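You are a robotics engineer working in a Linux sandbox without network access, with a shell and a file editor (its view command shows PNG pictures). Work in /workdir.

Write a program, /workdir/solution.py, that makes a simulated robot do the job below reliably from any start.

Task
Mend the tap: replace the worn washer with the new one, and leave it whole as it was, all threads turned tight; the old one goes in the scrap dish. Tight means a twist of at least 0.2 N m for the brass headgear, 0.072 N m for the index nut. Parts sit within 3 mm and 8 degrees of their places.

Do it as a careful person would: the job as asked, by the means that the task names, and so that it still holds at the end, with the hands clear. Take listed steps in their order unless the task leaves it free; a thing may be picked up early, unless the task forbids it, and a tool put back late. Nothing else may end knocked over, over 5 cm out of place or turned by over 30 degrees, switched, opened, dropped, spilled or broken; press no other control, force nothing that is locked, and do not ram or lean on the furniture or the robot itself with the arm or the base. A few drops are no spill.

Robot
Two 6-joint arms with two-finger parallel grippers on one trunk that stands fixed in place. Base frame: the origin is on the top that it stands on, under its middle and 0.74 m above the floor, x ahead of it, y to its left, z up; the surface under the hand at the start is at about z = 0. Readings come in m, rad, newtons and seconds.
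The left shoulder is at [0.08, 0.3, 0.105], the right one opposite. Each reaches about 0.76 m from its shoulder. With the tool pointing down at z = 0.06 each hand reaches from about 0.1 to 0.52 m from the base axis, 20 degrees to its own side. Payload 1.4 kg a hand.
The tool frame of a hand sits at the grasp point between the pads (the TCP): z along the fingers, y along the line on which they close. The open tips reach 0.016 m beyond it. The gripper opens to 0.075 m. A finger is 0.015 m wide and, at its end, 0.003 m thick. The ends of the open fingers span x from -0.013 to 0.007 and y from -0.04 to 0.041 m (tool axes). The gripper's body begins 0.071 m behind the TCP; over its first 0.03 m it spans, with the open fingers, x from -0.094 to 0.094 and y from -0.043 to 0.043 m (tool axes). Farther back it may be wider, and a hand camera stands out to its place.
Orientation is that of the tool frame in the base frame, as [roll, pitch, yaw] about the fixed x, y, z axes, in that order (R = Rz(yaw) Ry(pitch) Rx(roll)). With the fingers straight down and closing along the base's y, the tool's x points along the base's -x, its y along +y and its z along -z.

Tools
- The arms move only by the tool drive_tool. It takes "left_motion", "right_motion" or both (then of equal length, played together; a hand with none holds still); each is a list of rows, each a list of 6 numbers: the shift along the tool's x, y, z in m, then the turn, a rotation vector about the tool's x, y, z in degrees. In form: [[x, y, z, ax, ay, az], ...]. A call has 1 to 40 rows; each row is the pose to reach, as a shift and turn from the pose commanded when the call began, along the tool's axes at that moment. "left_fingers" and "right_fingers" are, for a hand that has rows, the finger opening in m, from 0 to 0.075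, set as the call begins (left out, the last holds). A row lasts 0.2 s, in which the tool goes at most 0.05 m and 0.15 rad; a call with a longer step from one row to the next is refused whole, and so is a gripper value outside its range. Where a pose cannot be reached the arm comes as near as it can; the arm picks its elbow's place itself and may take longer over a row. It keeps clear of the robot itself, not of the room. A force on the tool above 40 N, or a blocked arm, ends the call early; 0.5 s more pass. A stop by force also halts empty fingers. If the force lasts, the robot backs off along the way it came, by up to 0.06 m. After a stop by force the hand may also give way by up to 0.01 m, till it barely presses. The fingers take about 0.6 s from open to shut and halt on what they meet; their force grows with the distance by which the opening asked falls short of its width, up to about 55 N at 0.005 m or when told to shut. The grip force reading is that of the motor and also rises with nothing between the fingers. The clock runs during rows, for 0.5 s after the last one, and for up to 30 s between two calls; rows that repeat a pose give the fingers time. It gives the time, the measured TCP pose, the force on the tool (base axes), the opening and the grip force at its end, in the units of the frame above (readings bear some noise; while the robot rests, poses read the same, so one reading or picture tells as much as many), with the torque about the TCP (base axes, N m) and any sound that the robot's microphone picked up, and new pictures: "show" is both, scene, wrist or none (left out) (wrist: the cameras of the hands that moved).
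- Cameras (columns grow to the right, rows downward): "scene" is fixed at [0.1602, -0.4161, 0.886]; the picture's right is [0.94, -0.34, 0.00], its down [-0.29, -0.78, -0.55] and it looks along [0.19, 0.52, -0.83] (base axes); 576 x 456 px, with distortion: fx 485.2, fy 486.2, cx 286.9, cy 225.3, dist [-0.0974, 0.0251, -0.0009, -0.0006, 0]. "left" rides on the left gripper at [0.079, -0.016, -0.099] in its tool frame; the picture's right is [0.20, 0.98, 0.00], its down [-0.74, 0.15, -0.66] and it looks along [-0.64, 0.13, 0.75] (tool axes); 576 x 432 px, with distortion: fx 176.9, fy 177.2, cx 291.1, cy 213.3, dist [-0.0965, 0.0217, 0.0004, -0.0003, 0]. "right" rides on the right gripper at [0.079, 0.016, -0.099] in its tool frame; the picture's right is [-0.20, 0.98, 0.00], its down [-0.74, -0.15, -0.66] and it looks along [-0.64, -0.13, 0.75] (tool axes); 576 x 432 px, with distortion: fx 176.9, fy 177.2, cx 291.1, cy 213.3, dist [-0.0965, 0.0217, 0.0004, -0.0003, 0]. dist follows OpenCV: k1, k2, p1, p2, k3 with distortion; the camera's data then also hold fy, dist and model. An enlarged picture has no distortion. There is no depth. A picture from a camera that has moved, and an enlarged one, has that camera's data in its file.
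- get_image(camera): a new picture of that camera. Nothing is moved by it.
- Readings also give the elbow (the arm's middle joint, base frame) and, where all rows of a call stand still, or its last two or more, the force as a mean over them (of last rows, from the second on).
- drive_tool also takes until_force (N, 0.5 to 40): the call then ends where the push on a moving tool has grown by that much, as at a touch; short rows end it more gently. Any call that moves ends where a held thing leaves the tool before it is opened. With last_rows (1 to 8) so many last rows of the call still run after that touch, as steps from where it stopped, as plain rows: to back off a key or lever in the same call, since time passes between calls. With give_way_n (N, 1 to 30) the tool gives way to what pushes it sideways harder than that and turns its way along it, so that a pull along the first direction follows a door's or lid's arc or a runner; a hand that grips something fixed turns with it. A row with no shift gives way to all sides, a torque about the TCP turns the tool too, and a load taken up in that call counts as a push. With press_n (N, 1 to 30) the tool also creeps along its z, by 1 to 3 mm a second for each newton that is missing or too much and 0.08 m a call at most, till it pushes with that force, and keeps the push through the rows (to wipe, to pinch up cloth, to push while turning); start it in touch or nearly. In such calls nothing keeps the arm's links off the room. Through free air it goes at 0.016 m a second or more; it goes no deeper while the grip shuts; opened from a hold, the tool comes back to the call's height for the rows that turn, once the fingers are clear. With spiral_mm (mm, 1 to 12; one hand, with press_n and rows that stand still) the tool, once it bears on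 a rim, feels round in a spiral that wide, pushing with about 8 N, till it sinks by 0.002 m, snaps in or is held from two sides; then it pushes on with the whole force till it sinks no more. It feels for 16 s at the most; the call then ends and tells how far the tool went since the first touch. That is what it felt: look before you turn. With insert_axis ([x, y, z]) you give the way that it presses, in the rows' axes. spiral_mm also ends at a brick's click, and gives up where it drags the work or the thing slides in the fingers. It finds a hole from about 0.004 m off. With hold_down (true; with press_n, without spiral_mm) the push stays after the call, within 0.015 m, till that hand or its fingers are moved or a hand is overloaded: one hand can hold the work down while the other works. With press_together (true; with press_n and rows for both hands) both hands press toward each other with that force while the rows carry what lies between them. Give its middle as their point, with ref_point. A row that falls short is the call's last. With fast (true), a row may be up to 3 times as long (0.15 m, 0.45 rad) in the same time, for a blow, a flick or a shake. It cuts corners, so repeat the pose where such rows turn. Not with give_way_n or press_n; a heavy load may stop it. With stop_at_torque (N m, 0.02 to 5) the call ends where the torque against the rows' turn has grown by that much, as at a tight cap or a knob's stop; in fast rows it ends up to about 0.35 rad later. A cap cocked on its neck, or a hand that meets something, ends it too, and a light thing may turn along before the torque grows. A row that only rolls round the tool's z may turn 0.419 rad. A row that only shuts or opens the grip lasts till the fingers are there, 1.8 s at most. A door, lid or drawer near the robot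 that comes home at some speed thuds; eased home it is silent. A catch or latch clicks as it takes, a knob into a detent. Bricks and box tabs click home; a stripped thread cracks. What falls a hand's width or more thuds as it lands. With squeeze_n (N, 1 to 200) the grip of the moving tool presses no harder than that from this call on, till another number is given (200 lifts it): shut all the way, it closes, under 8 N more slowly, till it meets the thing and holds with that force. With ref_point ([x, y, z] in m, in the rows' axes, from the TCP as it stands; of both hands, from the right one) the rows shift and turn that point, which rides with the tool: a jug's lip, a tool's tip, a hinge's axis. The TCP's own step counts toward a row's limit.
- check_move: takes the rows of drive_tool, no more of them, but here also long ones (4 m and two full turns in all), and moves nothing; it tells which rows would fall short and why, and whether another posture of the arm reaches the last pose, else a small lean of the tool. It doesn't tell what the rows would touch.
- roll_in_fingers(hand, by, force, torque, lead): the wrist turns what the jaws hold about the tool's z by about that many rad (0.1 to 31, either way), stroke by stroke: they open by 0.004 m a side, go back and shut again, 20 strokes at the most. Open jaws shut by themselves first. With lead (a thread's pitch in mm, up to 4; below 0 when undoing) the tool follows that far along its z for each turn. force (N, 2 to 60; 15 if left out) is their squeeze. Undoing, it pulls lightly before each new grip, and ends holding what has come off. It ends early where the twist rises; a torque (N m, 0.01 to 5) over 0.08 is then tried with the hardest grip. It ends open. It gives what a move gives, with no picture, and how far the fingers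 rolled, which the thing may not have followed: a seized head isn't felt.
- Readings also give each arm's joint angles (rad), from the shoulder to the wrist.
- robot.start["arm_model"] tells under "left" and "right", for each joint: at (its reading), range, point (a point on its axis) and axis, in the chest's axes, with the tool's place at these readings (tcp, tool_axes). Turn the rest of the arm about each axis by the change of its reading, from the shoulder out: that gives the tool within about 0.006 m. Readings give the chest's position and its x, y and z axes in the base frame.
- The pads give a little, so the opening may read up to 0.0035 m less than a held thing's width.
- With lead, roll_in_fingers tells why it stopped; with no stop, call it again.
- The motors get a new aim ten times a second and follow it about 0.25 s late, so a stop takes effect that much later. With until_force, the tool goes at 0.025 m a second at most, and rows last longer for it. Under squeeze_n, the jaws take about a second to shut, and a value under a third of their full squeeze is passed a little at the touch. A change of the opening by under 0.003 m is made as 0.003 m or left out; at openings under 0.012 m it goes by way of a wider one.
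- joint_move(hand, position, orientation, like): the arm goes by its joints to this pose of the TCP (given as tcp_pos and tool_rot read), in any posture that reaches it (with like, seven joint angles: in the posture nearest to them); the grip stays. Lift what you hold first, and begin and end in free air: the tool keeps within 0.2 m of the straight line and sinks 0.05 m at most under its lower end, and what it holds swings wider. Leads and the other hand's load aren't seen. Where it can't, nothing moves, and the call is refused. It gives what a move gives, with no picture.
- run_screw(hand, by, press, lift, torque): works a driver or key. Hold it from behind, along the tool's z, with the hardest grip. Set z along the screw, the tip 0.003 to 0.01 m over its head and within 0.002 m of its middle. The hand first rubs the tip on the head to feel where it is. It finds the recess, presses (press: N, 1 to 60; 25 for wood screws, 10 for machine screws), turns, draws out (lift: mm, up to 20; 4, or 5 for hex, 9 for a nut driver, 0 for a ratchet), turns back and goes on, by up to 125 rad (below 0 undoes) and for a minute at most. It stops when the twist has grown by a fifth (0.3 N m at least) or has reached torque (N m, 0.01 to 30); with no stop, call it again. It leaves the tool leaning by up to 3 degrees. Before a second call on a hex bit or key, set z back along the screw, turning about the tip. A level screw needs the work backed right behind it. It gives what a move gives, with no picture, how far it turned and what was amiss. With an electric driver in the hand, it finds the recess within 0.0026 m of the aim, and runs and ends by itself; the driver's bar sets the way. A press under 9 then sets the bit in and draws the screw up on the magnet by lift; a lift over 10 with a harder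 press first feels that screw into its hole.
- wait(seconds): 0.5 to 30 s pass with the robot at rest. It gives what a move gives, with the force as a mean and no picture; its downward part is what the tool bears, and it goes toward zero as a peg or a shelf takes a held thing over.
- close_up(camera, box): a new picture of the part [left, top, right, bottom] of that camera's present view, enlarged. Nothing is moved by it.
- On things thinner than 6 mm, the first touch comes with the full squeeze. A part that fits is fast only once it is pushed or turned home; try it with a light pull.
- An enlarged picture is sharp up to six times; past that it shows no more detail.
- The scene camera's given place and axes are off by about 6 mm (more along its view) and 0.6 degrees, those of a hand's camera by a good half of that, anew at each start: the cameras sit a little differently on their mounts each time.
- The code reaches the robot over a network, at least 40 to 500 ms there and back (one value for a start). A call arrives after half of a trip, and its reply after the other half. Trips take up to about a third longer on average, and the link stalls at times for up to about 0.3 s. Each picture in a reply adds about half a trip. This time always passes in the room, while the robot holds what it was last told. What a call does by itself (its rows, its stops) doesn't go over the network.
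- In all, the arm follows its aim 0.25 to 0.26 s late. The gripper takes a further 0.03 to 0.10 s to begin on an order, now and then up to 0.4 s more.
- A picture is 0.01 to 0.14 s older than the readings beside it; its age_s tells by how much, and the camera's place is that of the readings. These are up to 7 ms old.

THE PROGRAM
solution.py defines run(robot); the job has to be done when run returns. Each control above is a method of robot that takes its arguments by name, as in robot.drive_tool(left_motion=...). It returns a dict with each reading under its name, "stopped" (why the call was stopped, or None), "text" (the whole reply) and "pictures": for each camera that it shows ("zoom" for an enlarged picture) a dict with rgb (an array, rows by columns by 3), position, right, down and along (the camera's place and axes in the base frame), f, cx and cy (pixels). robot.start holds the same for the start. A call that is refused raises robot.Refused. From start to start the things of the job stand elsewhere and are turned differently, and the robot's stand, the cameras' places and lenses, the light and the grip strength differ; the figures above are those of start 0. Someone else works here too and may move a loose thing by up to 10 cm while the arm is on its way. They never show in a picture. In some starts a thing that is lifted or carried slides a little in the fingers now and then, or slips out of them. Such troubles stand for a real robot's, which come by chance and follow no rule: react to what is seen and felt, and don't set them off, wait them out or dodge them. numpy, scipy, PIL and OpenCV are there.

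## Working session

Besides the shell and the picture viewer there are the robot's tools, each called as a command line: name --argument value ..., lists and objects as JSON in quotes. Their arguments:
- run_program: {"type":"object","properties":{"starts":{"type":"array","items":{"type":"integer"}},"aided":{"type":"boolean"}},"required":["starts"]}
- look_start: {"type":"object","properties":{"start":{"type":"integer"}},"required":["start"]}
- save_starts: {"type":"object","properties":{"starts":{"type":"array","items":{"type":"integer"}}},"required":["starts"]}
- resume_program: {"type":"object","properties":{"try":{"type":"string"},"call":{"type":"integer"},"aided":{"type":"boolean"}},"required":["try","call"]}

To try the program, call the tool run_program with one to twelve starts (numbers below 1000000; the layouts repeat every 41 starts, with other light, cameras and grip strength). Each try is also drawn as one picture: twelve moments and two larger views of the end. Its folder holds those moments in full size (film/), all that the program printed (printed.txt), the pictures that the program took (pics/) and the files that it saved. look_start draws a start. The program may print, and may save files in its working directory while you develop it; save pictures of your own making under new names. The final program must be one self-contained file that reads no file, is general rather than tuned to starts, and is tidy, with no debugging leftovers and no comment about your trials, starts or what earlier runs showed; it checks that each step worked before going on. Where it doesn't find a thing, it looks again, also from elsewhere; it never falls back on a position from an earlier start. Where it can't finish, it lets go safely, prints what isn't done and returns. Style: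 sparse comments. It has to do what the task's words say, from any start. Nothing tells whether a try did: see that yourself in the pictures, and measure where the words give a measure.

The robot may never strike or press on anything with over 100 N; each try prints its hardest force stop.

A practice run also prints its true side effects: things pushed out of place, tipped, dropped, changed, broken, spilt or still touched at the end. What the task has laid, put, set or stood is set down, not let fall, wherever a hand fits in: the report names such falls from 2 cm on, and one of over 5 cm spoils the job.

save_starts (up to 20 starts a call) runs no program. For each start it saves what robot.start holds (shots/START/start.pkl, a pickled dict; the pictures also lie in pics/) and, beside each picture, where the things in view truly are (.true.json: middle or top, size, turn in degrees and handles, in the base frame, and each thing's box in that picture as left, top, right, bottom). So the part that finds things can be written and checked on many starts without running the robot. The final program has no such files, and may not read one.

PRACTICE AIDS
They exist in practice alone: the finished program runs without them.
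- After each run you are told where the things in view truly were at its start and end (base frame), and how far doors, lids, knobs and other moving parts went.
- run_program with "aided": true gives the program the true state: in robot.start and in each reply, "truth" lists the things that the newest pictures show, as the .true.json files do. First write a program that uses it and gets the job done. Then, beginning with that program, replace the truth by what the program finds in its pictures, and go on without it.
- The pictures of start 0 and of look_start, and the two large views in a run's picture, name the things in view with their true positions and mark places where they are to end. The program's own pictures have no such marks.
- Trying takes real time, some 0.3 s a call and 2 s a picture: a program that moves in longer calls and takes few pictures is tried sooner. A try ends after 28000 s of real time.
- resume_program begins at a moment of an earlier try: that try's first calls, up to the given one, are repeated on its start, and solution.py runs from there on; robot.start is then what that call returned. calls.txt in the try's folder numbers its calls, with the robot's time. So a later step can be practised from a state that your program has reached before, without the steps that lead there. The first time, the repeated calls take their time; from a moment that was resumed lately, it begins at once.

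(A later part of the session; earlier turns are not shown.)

```bash
cd /workdir && sed -n 1,470p tap.py
```

```text
from base import *

SEAL = dict(z=0.069, top=0.071, width=0.0365)
RING = dict(z=0.1295, width=0.0215, height=0.005)
FOOT = dict(z=0.059, free=0.0645, width=0.02, height=0.009)
DISH = dict(floor=0.013, half=0.042)
NUT_GRIP, NUT_FREE = 0.1358, 0.1413
HANDLE_GRIP = 0.121
WASHER_SEAT, WASHER_LENGTH = 0.045, 0.04
PITCH = 0.002
QUARTER = np.pi / 2
SWING = np.radians(50)
SIDE = np.radians(72)
ENTRY_YAW = np.radians(39)
STAND = np.array([0.042, 0.055, PLATE['top']])
CLEARING = np.array([-0.02, -0.15, BOARD['top']])
LEVELS = [0, BOARD['top'], PLATE['top']]
OVER_ALL = 0.165
LOOKOUTS = [(0, -0.1), (0, 0.1), (-0.08, -0.17), (-0.06, 0.19), (0.04, -0.2), (-0.1, 0.02), (0.07, 0)]
SWINGS = np.radians(np.arange(-135, 136, 15))
CANTS = np.radians([0, 10, -10, 20, -20, 30, -30])
NUDGES = [0, 0, 0.0015, -0.0015, 0.003, -0.003]

def heading(a):
    return np.array([np.cos(a), np.sin(a), 0.0])

def off_axis(P):
    return np.hypot(P[0], P[1])

def level(P, z):
    return np.array([P[0], P[1], z], float)

def ground(P):
    on_plate = (np.abs(P[..., :2]) < PLATE['half']).all(-1)
    on_board = (np.abs(P[..., :2] - [BOARD['x'], 0]) < BOARD['half']).all(-1)
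    return np.where(on_plate, PLATE['top'], on_board * BOARD['top'])

def cylinder(c, P, up, radius, low, high, arcs=()):
    """Points and tangents of a cylinder's two sides and of the named halves of its rims, as seen from c."""
    s = unit(np.cross(up, c - P))
    f = np.cross(s, up) * np.sign((c - P) @ up)
    h = np.linspace(low, high, int((high - low) / 0.0015) + 2)[:, None]
    points, tangents = [P + h * up + s * radius, P + h * up - s * radius], [h * 0 + up] * 2
    a = np.linspace(0.1, np.pi - 0.1, int(radius / 0.0005))[:, None]
    for height, half in arcs:
        points.append(P + height * up + radius * (np.cos(a) * s + half * np.sin(a) * f))
        tangents.append(half * np.cos(a) * f - np.sin(a) * s)
    return np.concatenate(points), np.concatenate(tangents)

def washer_shape(c, P, up, length=0.039):
    disc = cylinder(c, P, up, 0.0094, 0.0005, 0.0065, [(0.0003, 1), (0.0065, -1)])
    stem = cylinder(c, P, up, 0.0038, 0.009, length, [(length, -1)] * (length > 0.038))
    return np.concatenate([disc, stem], 1)

def crown_shape(c, P, up):
    ring = cylinder(c, P, up, 0.0107, 0.068, 0.073, [(0.068, 1)])
    nut = cylinder(c, P, up, 0.0096, 0.073, 0.086, [(0.073, 1), (0.0863, -1)])
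    return np.concatenate([ring, nut], 1)

def top_shape(c, P, up):
    return np.concatenate([crown_shape(c, P, up), cylinder(c, P, up, 0.0222, 0.009, 0.026, [(0.009, 1)])], 1)

def handle_shape(c, P, yaw):
    a, points, tangents = np.linspace(0, 2 * np.pi, 20, endpoint=False)[:, None], [], []
    for k in range(4):
        arm = heading(yaw + k * QUARTER)
        ball = P + Z * 0.062 + arm * 0.0235
        s = unit(np.cross(arm, c - ball))
        t = unit(np.cross(s, c - ball))
        shaft = cylinder(c, P + Z * 0.062, arm, 0.003, 0.011, 0.017)
        points += [ball + 0.0051 * (np.cos(a) * s + np.sin(a) * t), shaft[0]]
        tangents += [np.cos(a) * t - np.sin(a) * s, shaft[1]]
    points, front = np.concatenate(points), unit(level(c - P, 0))
    shown = ((points - P) @ front > 0) | (np.abs((points - P) @ np.cross(front, Z)) > 0.012)
    return points[shown], np.concatenate(tangents)[shown]

# Lengths run along a part's axis from its foot. mark: the stretch and radius that have its colour;
# rests: where it touches the ground when it lies, and how high its axis is there.
Part = namedtuple('Part', 'name colour mark shape least rests grip gap widths squeeze weight carry')
TOP = Part('top of the tap', is_blue, (0.069, 0.072, 0.0107), top_shape, 0.12, [(0.012, 0.0185), (0.062, 0.022)],
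           NUT_GRIP - FOOT['z'], 0.034, (0.017, 0.0202), 200, 2.5, 0.098)
NEW = Part('new washer', is_brass, (0.01, 0.036, 0.0038), washer_shape, 0.18, [(0.003, 0.0098), (0.039, 0.0038)],
           0.0305, 0.026, (0.004, 0.009), 25, 0, 0.12)
WORN = NEW._replace(name='worn washer', colour=is_dull, least=0.16)

class Edges:
    def __init__(self, view, blur=1.2):
        self.view, self.I = view, balanced(view, blur)
        self.slope = [np.gradient(np.log(self.I + 0.25), axis=k) * blur for k in (1, 0)]

    def fit(self, shape, P, reach, step=1.0):
        """Slides an outline over the picture; gives the ray on which P then lies, and how well it fits."""
        v, (points, tangents) = self.view, shape
        uv = v.px(points)
        t = unit(v.px(points + tangents * 1e-4) - uv + 1e-9).astype(np.float32)
        grid = np.arange(-reach, reach + step / 2, step)
        shifts = np.stack(np.meshgrid(grid, grid), -1).reshape(-1, 1, 2)
        gx, gy = (sample(g, shifts + uv) for g in self.slope)
        across = np.linalg.norm(gx * t[:, 1:] - gy * t[:, :1], axis=2)
        along = np.linalg.norm(gx * t[:, :1] + gy * t[:, 1:], axis=2)
        score = (np.sqrt(across) - np.sqrt(along)).mean(1)
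        return v.ray(v.px(P) + shifts[score.argmax(), 0]), score.max()

    def place(self, shape, P, up, reach, normal=Z):
        """Finds where on the plane through P an outline fits best, within about `reach` metres."""
        v = self.view
        reach *= v.f[0] / np.linalg.norm(P - v.c)
        for reach, step in [(reach, max(1.5, reach / 20)), (4, 1.0), (1.5, 0.3)]:
            ray, score = self.fit(shape(v.c, P, up), P, reach, step)
            P = v.c + ray * ((P - v.c) @ normal) / (ray @ normal)
        return P, score

    def share(self, colour, P, up, low, high, radius):
        front = unit(np.cross(up, np.cross(self.view.c - P, up))) * radius
        return colour(sample(self.I, self.view.px(P + front + np.linspace(low, high, 20)[:, None] * up))).mean()

    def recognise(self, part, poses, reach):
        """Of the given poses (foot, axis), the one in which the part shows best, moved to where it shows."""
        best, found = part.least, None
        for P, up in poses:
            P, score = self.place(part.shape, P, up, reach)
            if score > best and self.share(part.colour, P, up, *part.mark) > 0.4:
                best, found = score, (P, up)
        self.best = best
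        return found

def standing_poses(part, view, uv):
    """The ways in which a part may stand so that its mark shows at uv."""
    mark = np.mean(part.mark[:2])
    for z in LEVELS + [SEAL['top']]:
        P = view.on_level(uv, z + mark) - Z * mark
        if z == (SEAL['top'] if off_axis(P) < 0.02 else ground(P)):
            yield P, Z

def lying_poses(part, view, uv):
    mark, ((s0, h0), (s1, h1)) = np.mean(part.mark[:2]), part.rests
    for a, z0, z1 in product(np.radians(np.arange(0, 360, 10)), LEVELS, LEVELS):
        slope = np.clip((z1 + h1 - z0 - h0) / (s1 - s0), -0.7, 0.7)
        up = heading(a) * np.sqrt(1 - slope ** 2) + Z * slope
        P = view.on_level(uv, z0 + h0 + slope * (mark - s0)) - up * mark
        if ground(P + up * s0) == z0 and ground(P + up * s1) == z1:
            yield P, up

def poses_about(part, P, up):
    if up[2] > 0.9:
        return [(P, up)]
    mark = np.mean(part.mark[:2])
    return [(P + (up - turned) * mark, turned) for turned in (rot(Z * a) @ up for a in np.radians(np.arange(-8, 8.1, 2)))]

def spots(view, colour, near):
    """Patches of a colour on or by the board, the nearest to a place first."""
    found = []
    for blob in blobs(colour(balanced(view, 0.6)), 5)[:60]:
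        uv = np.argwhere(blob).mean(0)[::-1]
        P = view.on_level(uv, 0.03)
        if view.ray(uv)[2] < 0 and (np.abs(P[:2] - [BOARD['x'], 0]) < np.add(BOARD['half'], 0.07)).all():
            found.append((off_axis(P[:2] - near[:2]) - 0.004 * np.sqrt(min(blob.sum(), 60)), *uv))
    return [np.array(spot[1:]) for spot in sorted(found)]

def locate_dish(view):
    step = 0.003
    x, y = np.arange(-0.22, 0.2, step), np.arange(-0.3, 0.36, step)
    uv = view.px(x[:, None, None] * X + y[None, :, None] * Y + Z * 0.027)
    red = np.float32(is_red(sample(balanced(view), uv)) & view.inside(uv))
    radius = np.hypot(*np.mgrid[-28:29, -28:29]) * step
    pattern = np.where(radius < 0.048, 1, -1.0 * (radius > 0.06) * (radius < 0.084))
    score = cv2.filter2D(red, -1, np.float32(pattern), borderType=cv2.BORDER_CONSTANT) / (pattern > 0).sum()
    i, j = np.nonzero(blobs(score > score.max() - 0.05, 1)[0])
    return np.array([x[i].mean(), y[j].mean(), DISH['floor']]) if score.max() > 0.6 else None

def hand_points(gap):
    """Points on the fingers, and on housing, camera and wrist, in the tool's axes from the fingertips."""
    finger = [[sx * (0.0055 + 0.42 * d), sy * (gap / 2 + 0.003 + 0.33 * d), -d]
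              for d, sx, sy in product(np.arange(0, 0.088, 0.011), (-1, 0, 1), (-1, -0.5, 0, 0.5, 1))]
    housing = product(np.linspace(-0.04, 0.04, 5), np.linspace(-0.043, 0.043, 5), np.arange(-0.22, -0.08, 0.022))
    camera = [(x, y, z) for x, z in [(0.063, -0.129), (0.095, -0.101), (0.109, -0.118)] for y in (-0.04, -0.016, 0.008)]
    return np.array(finger), np.array([*housing, *camera])

class Profile:
    """An upright, metric picture of the plane through the tap's axis."""
    step = 2e-4

    def __init__(self, view):
        self.view = view
        self.towards = unit(level(-view.c, 0))
        self.across = np.cross(self.towards, Z)
        self.u, self.z = np.arange(-0.05, 0.05, self.step), np.arange(0.04, 0.185, self.step)
        uv = view.px(self.point(self.u[None, :, None], self.z[:, None, None]))
        self.I = np.where(view.inside(uv, 0)[..., None], sample(balanced(view), uv), np.float32(1))

    def point(self, u, z):
        return u * self.across + z * Z

    def match(self, mask, width, height):
        w, h = (int(a / self.step / 2) * 2 + 1 for a in (width, height))
        pattern = np.pad(np.ones((h, w), np.float32), 8, constant_values=-1)
        score = cv2.filter2D(np.float32(mask), -1, pattern / (w * h), borderType=cv2.BORDER_CONSTANT)
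        i, j = np.nonzero(blobs(score > score.max() - 0.01, 1)[0])
        return self.point(self.u[j].mean(), self.z[i].mean()), score.max()

    def ring(self):
        P, score = self.match(is_blue(self.I), RING['width'], RING['height'])
        return P + (self.view.c - P) * 0.0085 / off_axis(self.view.c) * Z if score > 0.35 else None

    def foot(self):
        P, score = self.match(is_brass(self.I), FOOT['width'], FOOT['height'])
        return P if score > 0.2 else None

    def stem(self, part, top):
        """Whether the last stretch of a washer's stem shows over the mouth, up to this height."""
        edges = Edges(self.view)
        P, score = edges.place(lambda c, P, up: cylinder(c, P, up, 0.0038, -0.011, 0, [(0, -1)]), Z * top, Z, 0.002, self.towards)
        self.scores = (score, edges.share(part.colour, P, Z, -0.011, -0.001, 0.0038), *(P - Z * top))
        return score > 0.15 and edges.share(part.colour, P, Z, -0.011, -0.001, 0.0038) > 0.4

    def seal(self):
        for blob in blobs(is_red(self.I), 1000):
            i, j = np.nonzero(blob)
            if 0.031 < np.ptp(j) * self.step < 0.042 and np.ptp(i) * self.step < 0.013:
                ends = np.array([[e, i[np.abs(j - e) < 12].mean()] for e in (j.min(), j.max())])
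                ends[:, 0] += scan(self.I, ends, np.array([[1.0, 0]] * 2), 5)[0]
                return [self.point(self.u[0] + u * self.step, self.z[0] + z * self.step) for u, z in ends]
        return None

    def true_view(self):
        """The camera's pose, corrected by the known size and place of the red seal."""
        ends = self.seal()
        if ends is None:
            return self.view
        span = ends[1] - ends[0]
        Q = rot(np.cross(unit(span), self.across))
        scale = SEAL['width'] / np.linalg.norm(span)
        return self.view.at(Z * SEAL['z'] + Q @ (self.view.c - np.mean(ends, 0)) * scale, Q @ self.view.R)

class Job:
    """The left hand works; the right one lends its camera. Places count from the foot of the tap's axis."""

    def __init__(self, robot):
        self.robot = robot
        self.hand, self.eye = Arm(robot, 'left'), Arm(robot, 'right')
        self.lean, self.cant, self.sight, self.stand = TILT, 0.0, None, None
        self.last_seen = {}

    # Moving

    def upright(self, p, swing=0.0):
        return attitude(self.hand.bearing(p) + swing, self.lean, self.cant)

    def route(self, p, R):
        """The way to a pose in free air, with the hand tilted outwards only as far as its reach asks."""
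        outwards = heading(self.hand.bearing(p) - QUARTER)
        for tilt in np.arange(0, 0.7, 0.04):
            try:
                return self.hand.line(p, rot(outwards * tilt) @ R)
            except Trouble:
                pass
        return self.hand.line(p)

    def go(self, p, swing=0.0, **options):
        for _ in range(3):
            if self.hand.follow(self.route(p, self.upright(p, swing)), **options):
                return
        raise Trouble('the way is blocked')

    def rise(self, z):
        p, R = self.hand.pose()
        if p[2] < z - 0.01:
            self.hand.follow(self.route(level(p, z), R))

    def travel(self, P, swing=0.0):
        z = self.hand.held.carry if self.hand.held else OVER_ALL
        self.rise(z)
        if P[0] < -0.06 or P[1] < -0.03:
            self.stand_back()
        self.go(level(P, z), swing)

    def clearance(self, P, R, gap):
        tips = P + R @ (TIP - self.hand.point)
        fingers, body = (tips + points @ R.T for points in hand_points(gap))
        points = np.vstack([fingers, body])
        posts = [(0, 0, 0.026, 0.086)] + [(x, 0, 0.014, 0.062) for x in (-0.035, -0.06, -0.085)]
        if self.stand is not None:
            posts += [(*self.stand[:2], 0.029, self.stand[2] + 0.068), (*self.stand[:2], 0.011, self.stand[2] + 0.088)]
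        gaps = [np.maximum(np.hypot(points[:, 0] - x, points[:, 1] - y) - r, points[:, 2] - top).min() for x, y, r, top in posts]
        low = np.vstack([body, fingers[ground(fingers) > ground(tips)]])
        return min(*gaps, (low[:, 2] - ground(low)).min())

    def stance(self, P, gap, ways):
        """Of the ways (cost, swing, lean, cant) to hold the hand at P, takes the best that it can reach."""
        bearing = self.hand.bearing(P)

        def loss(way):
            return way[0] - min(self.clearance(P, attitude(bearing + way[1], *way[2:]), gap), 0.012)
        for _, swing, self.lean, self.cant in sorted(ways, key=loss):
            try:
                for offset in (0, heading(bearing) * 0.012 + Z * 0.035):
                    self.hand.joints(P + offset, self.upright(P, swing))
                return swing
            except Trouble:
                pass
        self.lean, self.cant = TILT, 0.0
        raise Trouble('a place is out of reach')

    def come_to(self, P, gap, swings=SWINGS, cants=(0.0,)):
        """Brings the hand 4 cm over P, as near to its present lean as reach and room allow; gives its swing."""
        swing = self.stance(P, gap, [(0.002 * abs(swing) + 0.01 * more + 0.005 * abs(cant), swing, self.lean + more, cant)
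                                     for swing, more, cant in product(swings, np.arange(0, 0.55, 0.04), cants)])
        self.travel(P, swing)
        self.go(P + Z * 0.04, swing)
        return swing

    def turn(self, z0, z1, a0, a1, **options):
        n, q, path = int(abs(a1 - a0) / 0.12) + 1, self.hand.q, []
        for k in np.arange(1, n + 1) / n:
            q = self.hand.joints(Z * (z0 + (z1 - z0) * k), self.upright(Z, a0 + (a1 - a0) * k), q)
            path.append(q)
        return self.hand.follow(path, **options)

    # Seeing

    def look(self):
        """Corrects the hand's reading of its pose from the edges of the plate and the board."""
        seen = self.hand.picture()
        v = fit_bench(seen)
        if v.support < 80:
            v = fit_bench(seen, rough=True)
        self.hand.board = seen.board
        if v.support >= 80:
            self.hand.correct(v)
        return self.hand.camera(seen)

    def find_tap(self):
        hand, eye = self.hand, self.eye
        for arm in (eye, hand):
            arm.sync()
            arm.move(level(arm.pose()[0], 0.22), attitude(0, 0.5))
        origin, score = find_bench(View(self.robot.start['pictures']['scene']))
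        if score < 0.45:
            for arm in (eye, hand):
                arm.move(arm.points[0] * [1, 1.4, 0] + [0.2, 0, 0.25], attitude(arm.points[0][1] * 1.5, 0.6))
            views = [View(self.robot.get_image(camera='scene')['pictures']['scene']), hand.picture(), eye.picture()]
            origin, score = max(map(find_bench, views), key=lambda found: found[1])
        if score < 0.3:
            raise Trouble('the tap was not found')
        hand.origin = origin
        for P in np.array([[-0.05, 0, 0.2], [-0.03, 0.05, 0.22], [0, -0.05, 0.22]]):
            hand.move(P, attitude(hand.bearing(P), 0.45))
            seen = hand.picture()
            v = fit_bench(seen, rough=True)
            if v.support >= 150:
                hand.origin = eye.origin = origin + 0.6 * level(seen.c - v.c, 0)
                hand.correct(v)
                return
        raise Trouble('the tap was not found from close by')

    def find_fingertips(self):
        for spot in [(-0.12, -0.1), (-0.14, -0.17), (-0.03, -0.17), (-0.13, -0.13)]:
            self.go(level(spot, 0.19))
            self.go(level(spot, 0.085))
            done = self.hand.calibrate()
            self.rise(0.19)
            if done:
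                return self.go(Z * 0.18)
        raise Trouble('the fingertips were not found')

    def watch(self):
        """Brings the other hand's camera beside the tap, level with its mouth."""
        eye, d = self.eye, heading(SIDE)
        eye.move(-d * 0.17 + Z * 0.2, attitude(SIDE, 0.55))
        v = fit_bench(eye.picture(), rough=True)
        eye.board = v.board
        if v.support >= 80:
            eye.correct(v)
        eye.move(-d * 0.14 + Z * 0.097, attitude(SIDE + 0.11, 0.97))
        self.sight = eye.camera()

    def stand_back(self):
        eye = self.eye
        if self.sight is not None:
            self.sight = None
            eye.move(-heading(SIDE) * 0.17 + Z * 0.22, attitude(SIDE, 0.55))
            eye.move(level(eye.points[0] + [0.26, -0.05, 0], 0.26) - eye.origin, attitude(-0.2, 0.6))

    def profile(self, seal_shows=True):
        if self.sight is None:
            self.travel(Z)
            self.watch()
        size = np.array([58, 43.5])
        uv = self.eye.lens.at(self.sight.c, self.sight.R).px(Z * 0.112)
        reply = self.robot.close_up(camera=self.eye.side, box=[int(a) for a in np.r_[uv - size, uv + size]])
        v = View(reply['pictures']['zoom']).at(self.sight.c, self.sight.R)
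        v.board = self.eye.board
        for _ in range(2 * seal_shows):
            v = self.sight = Profile(v).true_view()
        return Profile(v)

    def carry_by(self, seen, low, high, beyond):
        """From now on the hand steers the held thing's lower end, and leans so that the thing is upright."""
        hand, c = self.hand, seen.view.c
        p, R = hand.pose()
        low, high = (c + (P - c) * ((p - c) @ R[:, 1]) / ((P - c) @ R[:, 1]) for P in (low, high))
        up = unit(high - low)
        hand.point = hand.point + R.T @ (low - up * beyond - p)
        self.lean = np.arctan2(-up @ R[:, 0], -up @ R[:, 2])

    def gauge_top(self):
        seen = self.profile()
        ring, foot = seen.ring(), seen.foot()
        if ring is None or foot is None or abs(np.linalg.norm(foot - ring) - 0.066) > 0.008:
            return False
        self.carry_by(seen, ring + unit(foot - ring) * 0.066, ring, 0.0045)
        return True

    def gauge_washer(self):
        seen = self.profile()
        edges, (p, R) = Edges(seen.view), self.hand.pose()
        tip = p + R @ (TIP - self.hand.point)

        def best(angles, start):
            fits = []
            for a in angles:
                up = rot(R[:, 1] * a) @ Z
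                fits.append((*edges.place(lambda *pose: washer_shape(*pose, 0.024), start(up), up, 0.008, R[:, 1]), a, up))
            return max(fits, key=lambda fit: fit[1])
        P, _, a, _ = best(np.radians(np.arange(-36, 37, 4)), lambda up: tip - up * NEW.grip)
        P, score, _, up = best(a + np.radians(np.arange(-3, 3.1, 0.75)), lambda up: P)
        self.scores = (score,)
        if score < 0.18:
            return False
        self.carry_by(seen, P, P + up * 0.02, 0)
        return True

    def gauge(self):
        """Measures from the side how the part sits in the fingers, from higher up if it doesn't show."""
        hand = self.hand
        for _ in range(4):
            if self.gauge_top() if hand.held is TOP else self.gauge_washer():
                return
            hand.lower(min(hand.pose()[0][2] + 0.008, 0.106))
        raise Trouble(f'the {hand.held.name} is not seen under the fingers')

    def find_top(self, P):
        """Where the top stands on its foot near P, and which way its handle points."""
        edges = Edges(self.hand.picture(P + Z * 0.07))
        P, score = edges.place(crown_shape, P, Z, 0.012)
        yaws = np.radians(np.arange(0, 90, 1.5))
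        fits = [edges.fit(handle_shape(edges.view.c, P, yaw), P, 2)[1] for yaw in yaws]
        self.scores = (score, max(fits))
        return (P, yaws[np.argmax(fits)]) if score > 0.13 else (None, None)

    def confirm(self, part, *poses):
        P, up = poses[0]
        edges = Edges(self.hand.picture(P + up * part.grip * 0.6, 64))
        found = edges.recognise(part, [near for pose in poses for near in poses_about(part, *pose)], 0.015)
        self.scores = (edges.best,)
        return found

    def spot(self, part, view, near):
        """Finds the part in a view. A lying one takes a look from another side, as a standing one can look alike."""
        for uv in spots(view, part.colour, near)[:5]:
            edges = Edges(self.hand.picture(view.on_level(uv, 0.03), 64))
            standing, lying = (edges.recognise(part, poses(part, view, uv), 0.008) for poses in (standing_poses, lying_poses))
            if lying:
                P, up = lying
                self.travel(P, -0.6 * np.sign(np.cross(heading(self.hand.bearing(P)), P - view.c)[2]))
                self.look()
                return self.confirm(part, *filter(None, [standing, lying]))
            if standing:
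                return standing
        return None
```

```bash
cd /workdir && sed -n 470,906p tap.py
```

```text
        return None

    def search(self, name, find, near=None):
        for place in ([] if near is None else [np.clip(near[:2], [-0.1, -0.2], [0.05, 0.2])]) + LOOKOUTS:
            self.travel(place)
            found = find(self.look(), np.array(place if near is None else near))
            if found is not None:
                return found
        raise Trouble(f'the {name} was not found')

    def nut_height(self, seal_shows=True):
        """The height at which to grip the nut, if the top sits in the tap's mouth."""
        ring = self.profile(seal_shows).ring()
        if ring is not None and off_axis(ring) < 0.008 and abs(ring[2] - RING['z']) < 0.018:
            return ring[2] + NUT_GRIP - RING['z']
        return None

    def seated(self, part):
        if part is TOP:
            return (self.nut_height() or 1) < NUT_FREE + 0.0025
        seen = self.profile()
        return seen.stem(part, WASHER_SEAT + WASHER_LENGTH) and not seen.stem(part, WASHER_SEAT + WASHER_LENGTH + 0.016)

    # Taking and leaving

    def let_go(self, gap):
        self.hand.held, self.hand.point, self.lean, self.cant = None, TIP, TILT, 0.0
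        self.hand.fingers(gap)

    def grip(self, widths, squeeze=200):
        self.hand.fingers(0, squeeze_n=squeeze)
        return widths[0] < self.hand.gap < widths[1]

    def hold(self, part, foot):
        """Notes that the part is in the fingers; the hand now steers its foot."""
        p, R = self.hand.pose()
        self.hand.held, self.hand.point, self.cant = part, TIP + R.T @ (foot - p) * [1, 0, 1], 0.0
        if part is TOP:
            self.stand = None

    def reach(self, P, gap, swing=0.0, find=lambda P: P):
        """Lowers the open fingers to P, which `find` checks from close by."""
        hand = self.hand
        for _ in range(3):
            hand.move(*hand.above(P, self.upright(P, swing), 0.018), left_fingers=gap)
            self.look()
            P, aim = find(P), P
            if P is None or np.linalg.norm(P - aim) < 0.005:
                break
        if P is not None:
            hand.trim(hand.above(P, self.upright(P, swing), 0.018)[0], 0.0015, 0.003)
            hand.lower(P[2] + 0.002)
            hand.trim(P, 0.0008)
        return P

    def take(self, part, P, up, tips, swing, squeeze):
        """Grips the part with the fingertips at `tips`, or where a close look shows that they belong."""
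        def close(aim):
            found = self.confirm(part, (P + aim - tips, up))
            return found and found[0] + tips - P
        aim = self.reach(tips, part.gap, swing, close)
        if aim is not None and self.grip(part.widths, squeeze):
            self.hold(part, P + aim - tips)
            return True
        self.let_go(part.gap)
        return False

    def take_standing(self, part, P):
        tips = P + Z * part.grip
        if part is TOP:
            yaw = self.find_top(P)[1] or 0.0
            swing = self.come_to(tips, part.gap, [wrap(yaw + self.hand.bearing(Z) - self.hand.bearing(P) - ENTRY_YAW, QUARTER)])
        else:
            swing = self.come_to(tips, part.gap)
        if self.take(part, P, Z, tips, swing, part.squeeze):
            self.hand.lower(P[2] + 0.012)

    def take_lying(self, part, P, up):
        """Grips a lying part across its axis; gives the lean of the hand that would then hold it upright."""
        hand, middle = self.hand, P + up * (part.grip + 0.004 * (part is TOP))
        slant, ways = np.arccos(up[2]), []
        along = np.arctan2(up[1], up[0]) - hand.bearing(middle)
        for side, lean, cant in product((1, -1), np.radians(np.arange(-40, 61, 5)), CANTS):
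            if part is NEW and slant - lean < 1.15:
                cost = 0.003 * (slant - lean)
            else:
                cost = 0.01 + 0.004 * abs(lean - 0.3)
            ways.append((cost + 0.012 * abs(cant), wrap(along + (side < 0) * np.pi), -side * lean, cant))
        swing = self.stance(middle, part.gap, ways)
        room = middle[2] - ground(middle) - 0.0055 * abs(np.sin(self.lean))
        tips = middle + self.upright(middle, swing)[:, 2] * min(0.006, room / np.cos(self.lean))
        self.travel(tips, swing)
        self.go(tips + Z * 0.04, swing)
        if self.take(part, P, up, tips, swing, 12 if part is TOP else part.squeeze):
            R = hand.pose()[1]
            return np.arctan2(-up @ R[:, 0], -up @ R[:, 2])
        return None

    def set_down(self, P, gap, press, swing=0.0):
        hand = self.hand
        p, R = hand.above(P, self.upright(P, swing), 0.008)
        hand.move(p, R, step=0.015)
        hand.trim(p, 0.001, 0.002)
        hand.lower(P[2] - press)
        self.last_seen[hand.held.name] = P
        self.let_go(gap)

    def right_top(self):
        """Lifts the lying top by its nut in a light grip, so that it swings upright, and parks it."""
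        hand = self.hand
        hand.point = TIP
        p = hand.pose()[0]
        hand.move(level(p, TOP.carry + TOP.grip), step=0.006)
        self.lean = 0.5
        self.go(level(p, TOP.carry + TOP.grip))
        self.grip(TOP.widths)
        self.hold(TOP, hand.pose()[0] - Z * TOP.grip)
        self.travel(Z)
        self.look()
        self.park_top()

    def right_washer(self, lean):
        """Stands the lying washer on the clearing; if the hand can't lean that far, lays it there crosswise."""
        hand, spot = self.hand, CLEARING
        self.rise(NEW.carry)
        if abs(lean) < 1.25:
            self.lean = np.clip(lean, -0.95, 0.85)
            swing = self.come_to(spot, NEW.gap)
        else:
            spot = spot + Z * NEW.rests[0][1]
            swing = self.come_to(spot, NEW.gap, [-QUARTER if lean > 0 else 1.0], CANTS)
        self.look()
        self.set_down(spot, NEW.gap, 0.0, swing)

    def fetch(self, part):
        """Finds the part, in the tap or wherever else it stands or lies, and tries to take it up."""
        near = self.last_seen.get(part.name)
        if near is not None and off_axis(near) < 0.04:
            z = self.nut_height() if part is TOP else None
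            if z is not None:
                return self.unscrew(z)
            if part is WORN and self.seated(part):
                return self.draw_worn()
        P, up = self.search(part.name, lambda view, near: self.spot(part, view, near), near)
        self.last_seen[part.name] = P
        if up[2] > 0.9:
            return self.take_standing(part, P)
        self.stand_back()
        lean = self.take_lying(part, P, up)
        if lean is not None and part is TOP:
            self.right_top()
        elif lean is not None and part is NEW:
            self.right_washer(lean)

    def carry(self, part, deliver, arrived, first=None):
        """Fetches and delivers a part, anew if it slips out or is missed, till a look shows it in its place."""
        hand = self.hand
        for attempt in range(10):
            try:
                first() if first and not attempt else self.fetch(part)
                if not hand.held:
                    continue
                deliver()
            except Lost:
                self.last_seen[part.name] = hand.pose()[0]
                self.let_go(part.gap)
            if arrived():
                return
        raise Trouble(f'the {part.name} could not be brought to its place')

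    # The steps

    def grip_nut(self, z, swing):
        for _ in range(3):
            self.hand.trim(Z * z, 0.0015, 0.001)
            if self.grip(TOP.widths):
                return
            self.let_go(TOP.gap)
            self.reach(Z * z, TOP.gap, swing)
        raise Trouble('the fingers do not find the index nut')

    def unscrew(self, z=NUT_GRIP):
        """Turns the whole top out by its nut, till a light pull lifts it."""
        hand, pull = self.hand, np.eye(6)[1] * 0.06
        self.travel(Z)
        self.look()
        self.reach(Z * min(z, NUT_FREE + 0.008), 0.032, -SWING)
        for _ in range(24):
            end = SWING if z < NUT_FREE + 0.0003 else 0.0
            low, z = min(z, NUT_FREE), z + PITCH * (end + SWING) / (2 * np.pi)
            high = min(z, NUT_FREE)
            self.grip_nut(low, -SWING)
            self.turn(low, high, -SWING, end, learn=False)
            if not end:
                before = hand.pose()[0][2]
                hand.send([hand.aim - pull] * 4)
                if hand.pose()[0][2] - before > 0.004:
                    break
                hand.send([hand.aim + pull] * 2)
            self.let_go(0.03)
            self.turn(high, high, end, -SWING)
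        else:
            raise Trouble('the headgear does not come free')
        self.hold(TOP, hand.pose()[0] - Z * TOP.grip)
        hand.lower(FOOT['z'] + 0.018)
        self.gauge()
        hand.trim(Z * hand.pose()[0][2], 0.0015, 0.003)
        hand.move(Z * 0.095, self.upright(Z), step=0.005)

    def park_top(self):
        if off_axis(self.hand.pose()[0]) < 0.02:
            self.gauge()
        self.travel(STAND)
        self.look()
        self.set_down(STAND, 0.04, 0.003)

    def top_parked(self):
        if off_axis(self.last_seen[TOP.name] - STAND) < 0.015:
            self.rise(0.135)
            found = self.confirm(TOP, (STAND, Z))
            self.stand = found and found[0]
        return self.stand is not None

    def draw_worn(self):
        tips = Z * (WASHER_SEAT + WORN.grip)
        self.go(Z * 0.135)
        self.reach(tips, 0.022)
        if not self.grip(WORN.widths, WORN.squeeze):
            self.last_seen[WORN.name] = tips
            return self.let_go(0.022)
        self.hold(WORN, Z * WASHER_SEAT)
        self.hand.move(Z * 0.085, self.upright(Z), step=0.005)
        self.gauge_washer()

    def scrap_worn(self):
        near = None
        for _ in range(4):
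            near = self.search('scrap dish', lambda view, _: locate_dish(view), np.array([0, 0.1]) if near is None else near)
            swing = self.come_to(near, WORN.gap)
            dish = locate_dish(self.look())
            if dish is not None and off_axis(dish - near) < 0.015:
                p, R = self.hand.pose()
                lying = (R @ (TIP - self.hand.point))[2] < 0.015
                return self.set_down(dish + Z * WORN.rests[0][1] * lying, WORN.gap, 0.001, swing)
        raise Trouble('the scrap dish is not where it was seen')

    def worn_scrapped(self):
        near = self.last_seen[WORN.name]
        self.rise(0.13)
        view = self.look()
        dish = locate_dish(view)
        found = dish is not None and off_axis(dish - near) < 0.1 and self.spot(WORN, view, dish)
        return bool(found) and np.abs(found[0] + found[1] * 0.015 - dish)[:2].max() < DISH['half']

    def centre(self, mouth, z, entry):
        """Holds the part at height z so that the shoulder alone brings it upright over the mouth at `entry`."""
        hand = self.hand
        for _ in range(5):
            self.gauge()
            (p, R), (p0, R0) = hand.above(level(mouth, entry), self.upright(Z), z - entry), hand.pose()
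            askew = np.linalg.norm(rotvec(R @ R0.T)[:2]) > 0.025
            if not askew and off_axis(p - p0) < 0.0007 and abs(p[2] - p0[2]) < 0.0015:
                return
            if askew or np.linalg.norm(p - p0) > 0.004:
                hand.move(p + Z * 0.002, R, step=0.005)
                self.look()
            hand.trim(p, 0.0004, 0.001)

    def sink(self, z):
        if self.hand.pose()[0][2] > z + 0.001:
            self.hand.lower(z)
        return self.hand.pose()[0][2] < z + 0.0025

    def seat_washer(self):
        hand = self.hand
        self.travel(Z)
        if self.sight is None:
            self.watch()
        self.go(Z * 0.088)
        self.look()
        for nudge in NUDGES:
            self.centre(heading(SIDE) * nudge, 0.077, 0.069)
            if self.sink(0.07) and self.sink(0.064):
                break
            hand.lower(0.08)
        else:
            raise Trouble('the new washer does not enter the tap')
        seat = Z * max(WASHER_SEAT, SEAL['top'] + 0.002 - np.linalg.norm(hand.point - TIP))
        p, R = hand.above(seat, self.upright(Z), 0.005)
        hand.move(p, R, step=0.004)
        hand.trim(p, 0.001, 0.0015)
        self.sink(seat[2] - 0.0005)
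        self.last_seen[NEW.name] = seat
        self.let_go(0.02)

    def washer_seated(self):
        self.rise(0.135)
        return off_axis(self.last_seen[NEW.name]) < 0.04 and self.seated(NEW)

    def seat_top(self):
        hand = self.hand
        self.travel(Z)
        self.look()
        for nudge in NUDGES:
            mouth = heading(SIDE) * nudge
            self.centre(mouth, 0.089, 0.078)
            if self.sink(0.081) and self.sink(0.076):
                self.gauge_top()
                hand.trim(hand.above(level(mouth / 2, 0.07), self.upright(Z), 0.005)[0], 0.0006, 0.002)
                if self.sink(0.067):
                    self.sink(0.063)
                    self.last_seen[TOP.name] = hand.pose()[0]
                    return self.let_go(0.032)
            hand.lower(0.092)
        raise Trouble('the headgear does not enter the tap')

    def top_seated(self):
        return off_axis(self.last_seen[TOP.name]) < 0.04 and self.seated(TOP)

    def handle_yaw(self, z=NUT_GRIP):
        for _ in range(3):
            yaw = self.find_top(Z * (z - TOP.grip))[1]
            if yaw is not None:
                return yaw
            self.look()
        raise Trouble('the handle is not seen')

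    def stroke(self, z, half):
        self.grip_nut(z, half)
        self.turn(z, z - 0.001, half, -half, learn=False, relax=False)
        self.let_go(0.03)

    def screw_in(self):
        """Runs the top most of the way down its thread; tells whether it has sunk as it should."""
        z = first = self.nut_height(False) or NUT_FREE
        self.reach(Z * z, 0.032, SWING)
        for k in range(9):
            self.stroke(z, SWING)
            z = max(z - PITCH * SWING / np.pi, NUT_GRIP)
            self.turn(z, z, -SWING, SWING if k < 8 else 0.6)
        return (self.nut_height(False) or 1) < max(first - 0.003, NUT_GRIP + 0.002)

    def run_home(self):
        """Short strokes, till the fingers slip round the nut and the handle stands still; gives the handle's yaw."""
        yaw = self.handle_yaw()
        for _ in range(12):
            self.stroke(NUT_GRIP + 0.0003, 0.6)
            self.turn(NUT_GRIP, NUT_GRIP, -0.6, 0.6)
            yaw, before = self.handle_yaw(), yaw
            if (before - yaw + 0.1) % QUARTER < 0.3:
                return yaw
        raise Trouble('the headgear does not screw home')

    def pull(self, yaw, angle):
        """Turns the handle by two of its balls; gives the twist at the end, or None if the fingers came off."""
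        hand, swing = self.hand, wrap(yaw - self.hand.bearing(Z) - angle / 2, QUARTER) + angle / 2
        hand.fingers(0.072)
        hand.point = TIP * 0.3
        self.reach(Z * HANDLE_GRIP, 0.072, swing)
        end = swing - angle - 0.05 * np.sign(angle)
        held = self.grip((0.05, 0.06)) and self.turn(HANDLE_GRIP, HANDLE_GRIP, swing, end, learn=False, relax=False, hold=5)
        twist = hand.torque[2] if held and hand.gap > 0.05 else None
        self.let_go(0.072)
        self.rise(0.15)
        self.go(Z * 0.15)
        self.look()
        return twist

    def tighten(self):
        """A pull on the handle drags the nut along, tightens both threads and squares the handle.

        If its twist falls short, the handle goes back to make room for a longer pull."""
        for back in (0, 0.8, 1.05):
            if back:
                self.pull(self.handle_yaw(), -back)
                self.reach(Z * NUT_GRIP, 0.032, 0.6)
            yaw, usual = self.run_home(), back or 0.47
            angle = left = yaw if abs(yaw - usual) < 0.22 else usual
            goal, twist = yaw - angle, None
            for _ in range(3):
                twist = self.pull(goal + left, left)
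                left = wrap(self.handle_yaw() - goal - 0.3, QUARTER) + 0.3
                if twist is not None or left < 0.1:
                    break
            if twist > 0.33 if twist is not None else left < angle - 0.15:
                return
        raise Trouble('the threads do not come tight')

    def open_tap(self):
        self.find_tap()
        self.find_fingertips()
        self.watch()
        self.carry(TOP, self.park_top, self.top_parked, self.unscrew)

    def remove_washer(self):
        self.carry(WORN, self.scrap_worn, self.worn_scrapped, self.draw_worn)

    def fit_washer(self):
        self.carry(NEW, self.seat_washer, self.washer_seated)

    def close_tap(self):
        for _ in range(3):
            self.carry(TOP, self.seat_top, self.top_seated)
            if self.screw_in():
                return
        raise Trouble('the headgear does not catch its thread')

    def withdraw(self):
        """Sets down what is still held, and takes both hands clear."""
        part = self.hand.held
        try:
            if part is TOP:
                self.travel(STAND)
                self.set_down(STAND, 0.04, 0.003)
            elif part:
                self.stand_back()
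                self.set_down(CLEARING, part.gap, 0.001, self.come_to(CLEARING, part.gap))
        except Trouble:
            pass
        self.let_go(max(self.hand.gap, TOP.gap))
        self.rise(0.2)
        self.stand_back()

def run(robot):
    job = Job(robot)
    steps = [('take the top off the tap', job.open_tap), ('put the worn washer in the scrap dish', job.remove_washer),
             ('fit the new washer', job.fit_washer), ('screw the top back in', job.close_tap), ('tighten both threads', job.tighten)]
    try:
        while steps:
            steps[0][1]()
            steps.pop(0)
    except (Trouble, robot.Refused) as trouble:
        print(f'Stopped, as {trouble}. Not done:', '; '.join(name for name, _ in steps))
    try:
        job.withdraw()
    except (Trouble, robot.Refused) as trouble:
        print(f'The hands are not clear, as {trouble}.')
```

```bash
cd /workdir && sed -n '/def run_home/,/def open_tap/p' tap_v3.py; cat t7.py; python t7.py 034 | head -60; cat dev.py; cat devkit.py | head -120
```

```text
    def run_home(self):
        """Short strokes, till the fingers slip round the nut and the handle stands still; gives the handle's yaw."""
        yaw = self.handle_yaw()
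        for _ in range(12):
            self.stroke(NUT_GRIP + 0.0003, 0.6)
            self.turn(NUT_GRIP, NUT_GRIP, -0.6, 0.6)
            yaw, before = self.handle_yaw(), yaw
            if (before - yaw + 0.1) % QUARTER < 0.3:
                return yaw
        raise Trouble('the headgear does not screw home')

    def pull(self, yaw, angle):
        """Turns the handle by two of its balls; gives the twist at the end, or None if the fingers came off."""
        hand, swing = self.hand, wrap(yaw - self.hand.bearing(Z) - 0.28, QUARTER) + 0.28
        hand.fingers(0.072)
        hand.point = TIP * 0.3
        self.reach(Z * HANDLE_GRIP, 0.072, swing)
        held = self.grip((0.05, 0.06)) and self.turn(HANDLE_GRIP, HANDLE_GRIP, swing, swing - angle - 0.05,
                                                     learn=False, relax=False, hold=5)
        twist = hand.torque[2] if held and hand.gap > 0.05 else None
        self.let_go(0.072)
        self.rise(0.15)
        self.go(Z * 0.15)
        self.look()
        return twist

    def tighten(self):
        """The last pull on the handle drags the nut along, tightens both threads and squares the handle."""
        for _ in range(3):
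            yaw = self.run_home()
            angle = left = yaw if 0.25 < yaw < 0.7 else 0.45
            goal, twist = yaw - angle, None
            for _ in range(3):
                twist = self.pull(goal + left, left)
                left = wrap(self.handle_yaw() - goal - 0.3, QUARTER) + 0.3
                if twist is not None or left < 0.1:
                    break
            if twist > 0.28 if twist is not None else left < angle - 0.15:
                return
            self.reach(Z * NUT_GRIP, 0.032, 0.6)
        raise Trouble('the threads do not come tight')

    def open_tap(self):
import re,glob,sys,numpy as np
for d in sorted(sum((glob.glob(f'runs/{p}_*') for p in sys.argv[1:]),[])):
    L=open(d+'/dev.txt').read().split('\n')
    k=[i for i,l in enumerate(L) if '== seat_top' in l]; e=[i for i,l in enumerate(L) if '== screw_in' in l]
    if not e: continue
    free=[float(l.split('Tz ')[1]) for l in L[k[-1]:e[-1]] if ' turn ' in l]
    gf=[float(l.split()[-1]) for l in L[e[-1]:] if ' grip True' in l]
    out=[]
    for l in L[e[-1]:]:
        if ' turn ' in l: out.append('T'+l.split('Tz ')[1])
        elif ' top (' in l: out.append('/'.join(re.findall(r' y(-?\d+) ',l)))
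        elif ' pull ' in l: out.append('P'+l.split()[3])
    print(d[5:],f'free {np.median(free):.2f} grip {np.median(gf):.0f}',' '.join(out[-11:]))
034_start44 free 0.07 grip 56 T0.10 59/60/62 T0.05 -9/-8/-7 T0.26 -59/-59/-73 T0.29 -63/-63/-96 T0.47 P26 -65/-90/-122
034_start47 free 0.09 grip 56 T0.07 62/63/65 T0.09 -6/-5/-4 T0.36 -61/-61/-71 T0.38 -64/-64/-84 T0.44 P27 -66/-91/-110
034_start48 free 0.09 grip 55 T0.11 65/66/67 T0.11 -3/-3/-1 T0.23 -58/-57/-69 T0.41 -62/-63/-98 T0.53 P27 -65/-90/-125
034_start49 free 0.09 grip 52 T0.11 66/67/69 T0.09 -2/-1/1 T0.30 -58/-58/-64 T0.30 -60/-60/-77 T0.47 P27 -63/-88/-103
034_start50 free 0.09 grip 56 T0.08 62/63/65 T0.10 -6/-5/-4 T0.25 -59/-58/-72 T0.37 -63/-63/-99 T0.48 P27 -65/-91/-125
034_start51 free 0.07 grip 60 T0.09 59/60/62 T0.08 -9/-8/-6 T0.30 -59/-59/-65 T0.48 -64/-64/-87 T0.44 P26 -65/-89/-110
034_start52 free 0.06 grip 55 T0.08 60/61/63 T0.07 -8/-8/-6 T0.31 -59/-59/-64 T0.48 -62/-63/-83 T0.45 P26 -65/-90/-108
034_start53 free 0.08 grip 58 T0.11 48/49/49 T0.08 -21/-20/-20 T0.48 -62/-61/-85 T0.48 -63/-63/-87 T0.44 P24 -65/-87/-110
034_start54 free 0.10 grip 55 T0.37 -58/-58/-74 T0.28 P32 -60/-91/-105 -60/-91/-105 T0.26 -60/-91/-105 T0.41 P26 -62/-115/-127
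034_start55 free 0.08 grip 57 T0.09 59/60/62 T0.08 -10/-9/-7 T0.20 -60/-60/-65 T0.46 -64/-64/-84 T0.49 P26 -66/-90/-108
034_start56 free 0.09 grip 58 T0.10 54/55/57 T0.12 -14/-13/-11 T0.15 -62/-61/-70 T0.40 -65/-65/-85 T0.47 P24 -67/-90/-108
034_start57 free 0.08 grip 54 T0.08 59/60/61 T0.08 -9/-8/-8 T0.33 -61/-61/-72 T0.41 -63/-64/-85 T0.49 P27 -65/-91/-111
from devkit import *
from tap import *
import tap
S=lambda J,*a: say(J.robot,*a)
KEY={'top of the tap':'headgear','new washer':'new','worn washer':'worn'}
def sc(o): return np.round(np.array(getattr(o,'scores',[]),float)*100)
def pose(r): return r if not r else f'{r[0]*1000} up {np.round(r[1]*100)}'
trace(Job,'look',lambda J,v,*a: S(J,'look',state(J.hand)))
trace(Job,'gauge_top',lambda J,r: S(J,'gauge',r,state(J.hand),'point',J.hand.point*1000,f'lean {np.degrees(J.lean):.1f}',true(J.robot,'headgear')))
trace(Job,'gauge_washer',lambda J,r: S(J,'gauge',r,sc(J),state(J.hand),'point',J.hand.point*1000,f'lean {np.degrees(J.lean):.1f}',true(J.robot,KEY[J.hand.held.name])))
trace(Job,'reach',lambda J,r,P,*a,**k: S(J,'reach',None if r is None else r*1000,state(J.hand)))
trace(Job,'grip',lambda J,r,*a,**k: S(J,'grip',r,state(J.hand),J.hand.reply['left_grasp_force']))
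trace(Job,'sink',lambda J,r,z: S(J,'sink',round(z,4),r,state(J.hand)))
trace(Job,'stance',lambda J,r,P,*a: S(J,'stance',P*1000,np.degrees(r)))
trace(Job,'find_top',lambda J,r,P: S(J,'top',r[0] is not None and (r[0]*1000,round(np.degrees(r[1]))),sc(J),true(J.robot,'headgear','handle','nut')))
trace(Job,'confirm',lambda J,r,part,*a: S(J,'confirm',part.name,pose(r),sc(J),true(J.robot,KEY[part.name])))
trace(Job,'spot',lambda J,r,part,*a: S(J,'spot',part.name,pose(r),sc(J),true(J.robot,KEY[part.name])))
trace(Job,'turn',lambda J,r,*a,**k: k and S(J,'turn',state(J.hand)))
trace(Job,'nut_height',lambda J,r,*a: S(J,'nut',r and round(r*1000,1),true(J.robot,'headgear','handle','nut')))
trace(Job,'seated',lambda J,r,part: S(J,'seated',part.name,r,true(J.robot,KEY[part.name])))
trace(Job,'pull',lambda J,r,y,a: S(J,'pull',round(np.degrees(y)),round(np.degrees(a)),r,true(J.robot,'headgear','handle','nut')))
trace(Job,'set_down',lambda J,r,P,*a: S(J,'set down',P*1000,state(J.hand)))
trace(Job,'take_lying',lambda J,r,*a: S(J,'take_lying',r and np.degrees(r),state(J.hand)))
JOB=[]
trace(Profile,'stem',lambda p,r,part,top: JOB and S(JOB[-1],'stem',part.name,top,r,np.round(np.array(p.scores)*[100,100,1000,1000,1000],1)))
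trace(Job,'__init__',lambda J,r,rob: JOB.append(J))
_let_go=Job.let_go
def let_go(J,gap):
    if J.hand.held and J.hand.gap<0.003:
        S(J,'!! LOST',J.hand.held.name,state(J.hand)); print('LOST',J.hand.held.name,'at call',J.robot.n)
    _let_go(J,gap)
Job.let_go=let_go
for n in ['find_tap','find_fingertips','watch','stand_back','unscrew','park_top','top_parked','draw_worn','scrap_worn','worn_scrapped','fetch','seat_washer','washer_seated','seat_top','top_seated','screw_in','run_home','tighten','right_top','right_washer']:
    trace(Job,n,lambda J,r,*a,n=n: S(J,'==',n,r,f"t {J.robot.last.get('t',0):.0f}"))
def main(rob):
    tap_of(rob)
    tap.run(rob)
    S(JOB[-1],'END',true(rob,'headgear','handle','nut','new','worn','seal','dish'))
"""Development wrapper: records every reply, replays them offline, prints the truth."""
import pickle,os,sys,time,glob,numpy as np,cv2,traceback
np.set_printoptions(precision=1,suppress=True,linewidth=220)
def pack(r):
    r=dict(r); r['pictures']={k:dict(p,rgb=cv2.imencode('.png',np.asarray(p['rgb']))[1]) for k,p in (r.get('pictures') or {}).items()}; return r
def unpack(r):
    r=dict(r); r['pictures']={k:dict(p,rgb=cv2.imdecode(p['rgb'],1)) for k,p in r['pictures'].items()}; return r
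def records(path):
    out=[]
    with open(path,'rb') as f:
        while True:
            try: out.append(pickle.load(f))
            except EOFError: return out
class End(BaseException): pass
class Rec:
    def __init__(s,robot,old=None,upto=None,quiet=False):
        s.r=robot; s.path=old; s.n=0; s.truth={}; s.fresh={}; s.quiet=quiet
        s.old=records(old)[:None if upto is None else upto+1] if old else []
        s.Refused=robot.Refused if robot else RuntimeError
        s.f=open('log.pkl','wb') if robot else None
        s.start=unpack(s.old[0][2]) if s.old else robot.start
        s.note('start',{},s.start)
    def note(s,name,k,r):
        for t in r.get('truth') or []: s.truth[t['name']]=t; s.fresh[t['name']]=s.n
        s.last=r
        if s.f: pickle.dump(s.old[s.n] if s.n<len(s.old) else (name,k,pack(r)),s.f); s.f.flush()
    @property
    def live(s): return s.r is None or s.n>=len(s.old)-1
    def __getattr__(s,name):
        if name.startswith('__'): raise AttributeError
        def f(**k):
            if s.n+1<len(s.old):
                n0,k0,r=s.old[s.n+1]
                if n0!=name: raise End(f'replay differs at {s.n+1}: {name} for {n0}')
                r=unpack(r)
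            elif s.r is None: raise End('end of log')
            else: r=getattr(s.r,name)(**k)
            s.n+=1; s.note(name,k,r)
            if name in ('drive_tool','wait','joint_move') and s.live and not s.quiet:
                for l in r['text'].split('\n'):
                    if not l.startswith(('t:','left_','right_','chest','left joints','right joints')) and l.strip(): say(s,'  ##',l[:160])
            return r
        return f
def say(rob,*a):
    if rob.live: print(rob.n,*a,**(dict(file=open('dev.txt','a')) if rob.r is not None else {}))
def state(arm):
    p,R=arm.pose(); yaw=np.degrees(np.arctan2(-R[0,1],R[1,1]))
    return f"p {p*1000} yaw {yaw:.0f} tilt {np.degrees(np.arctan2(-R[2,0],-R[2,2])):.1f} side {np.degrees(np.arcsin(R[2,1])):.1f} gap {arm.gap*1000:.1f} Tz {arm.torque[2]:.2f}"
def true(rob,*names):
    o=np.array(rob.start_tap); out=[]
    for n in names:
        t=[v for k,v in rob.truth.items() if n in k]; f=[v for k,v in rob.fresh.items() if n in k]
        if t: t=t[0]; out.append(f"{n}{'' if f[0]>=rob.n-1 else '(old)'} {np.round((np.array(t['centre'])-o)*1000).astype(int)} y{t['yaw']:.0f} t{t['tilt']:.0f}")
    return ' | '.join(out)
def trace(cls,name,after):
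    f=getattr(cls,name)
    def g(self,*a,**k):
        r=f(self,*a,**k); after(self,r,*a,**k); return r
    setattr(cls,name,g)
def tap_of(rob):
    rob.start_tap=np.r_[rob.truth['index nut']['centre'][:2],0] if 'index nut' in rob.truth else np.zeros(3)
```

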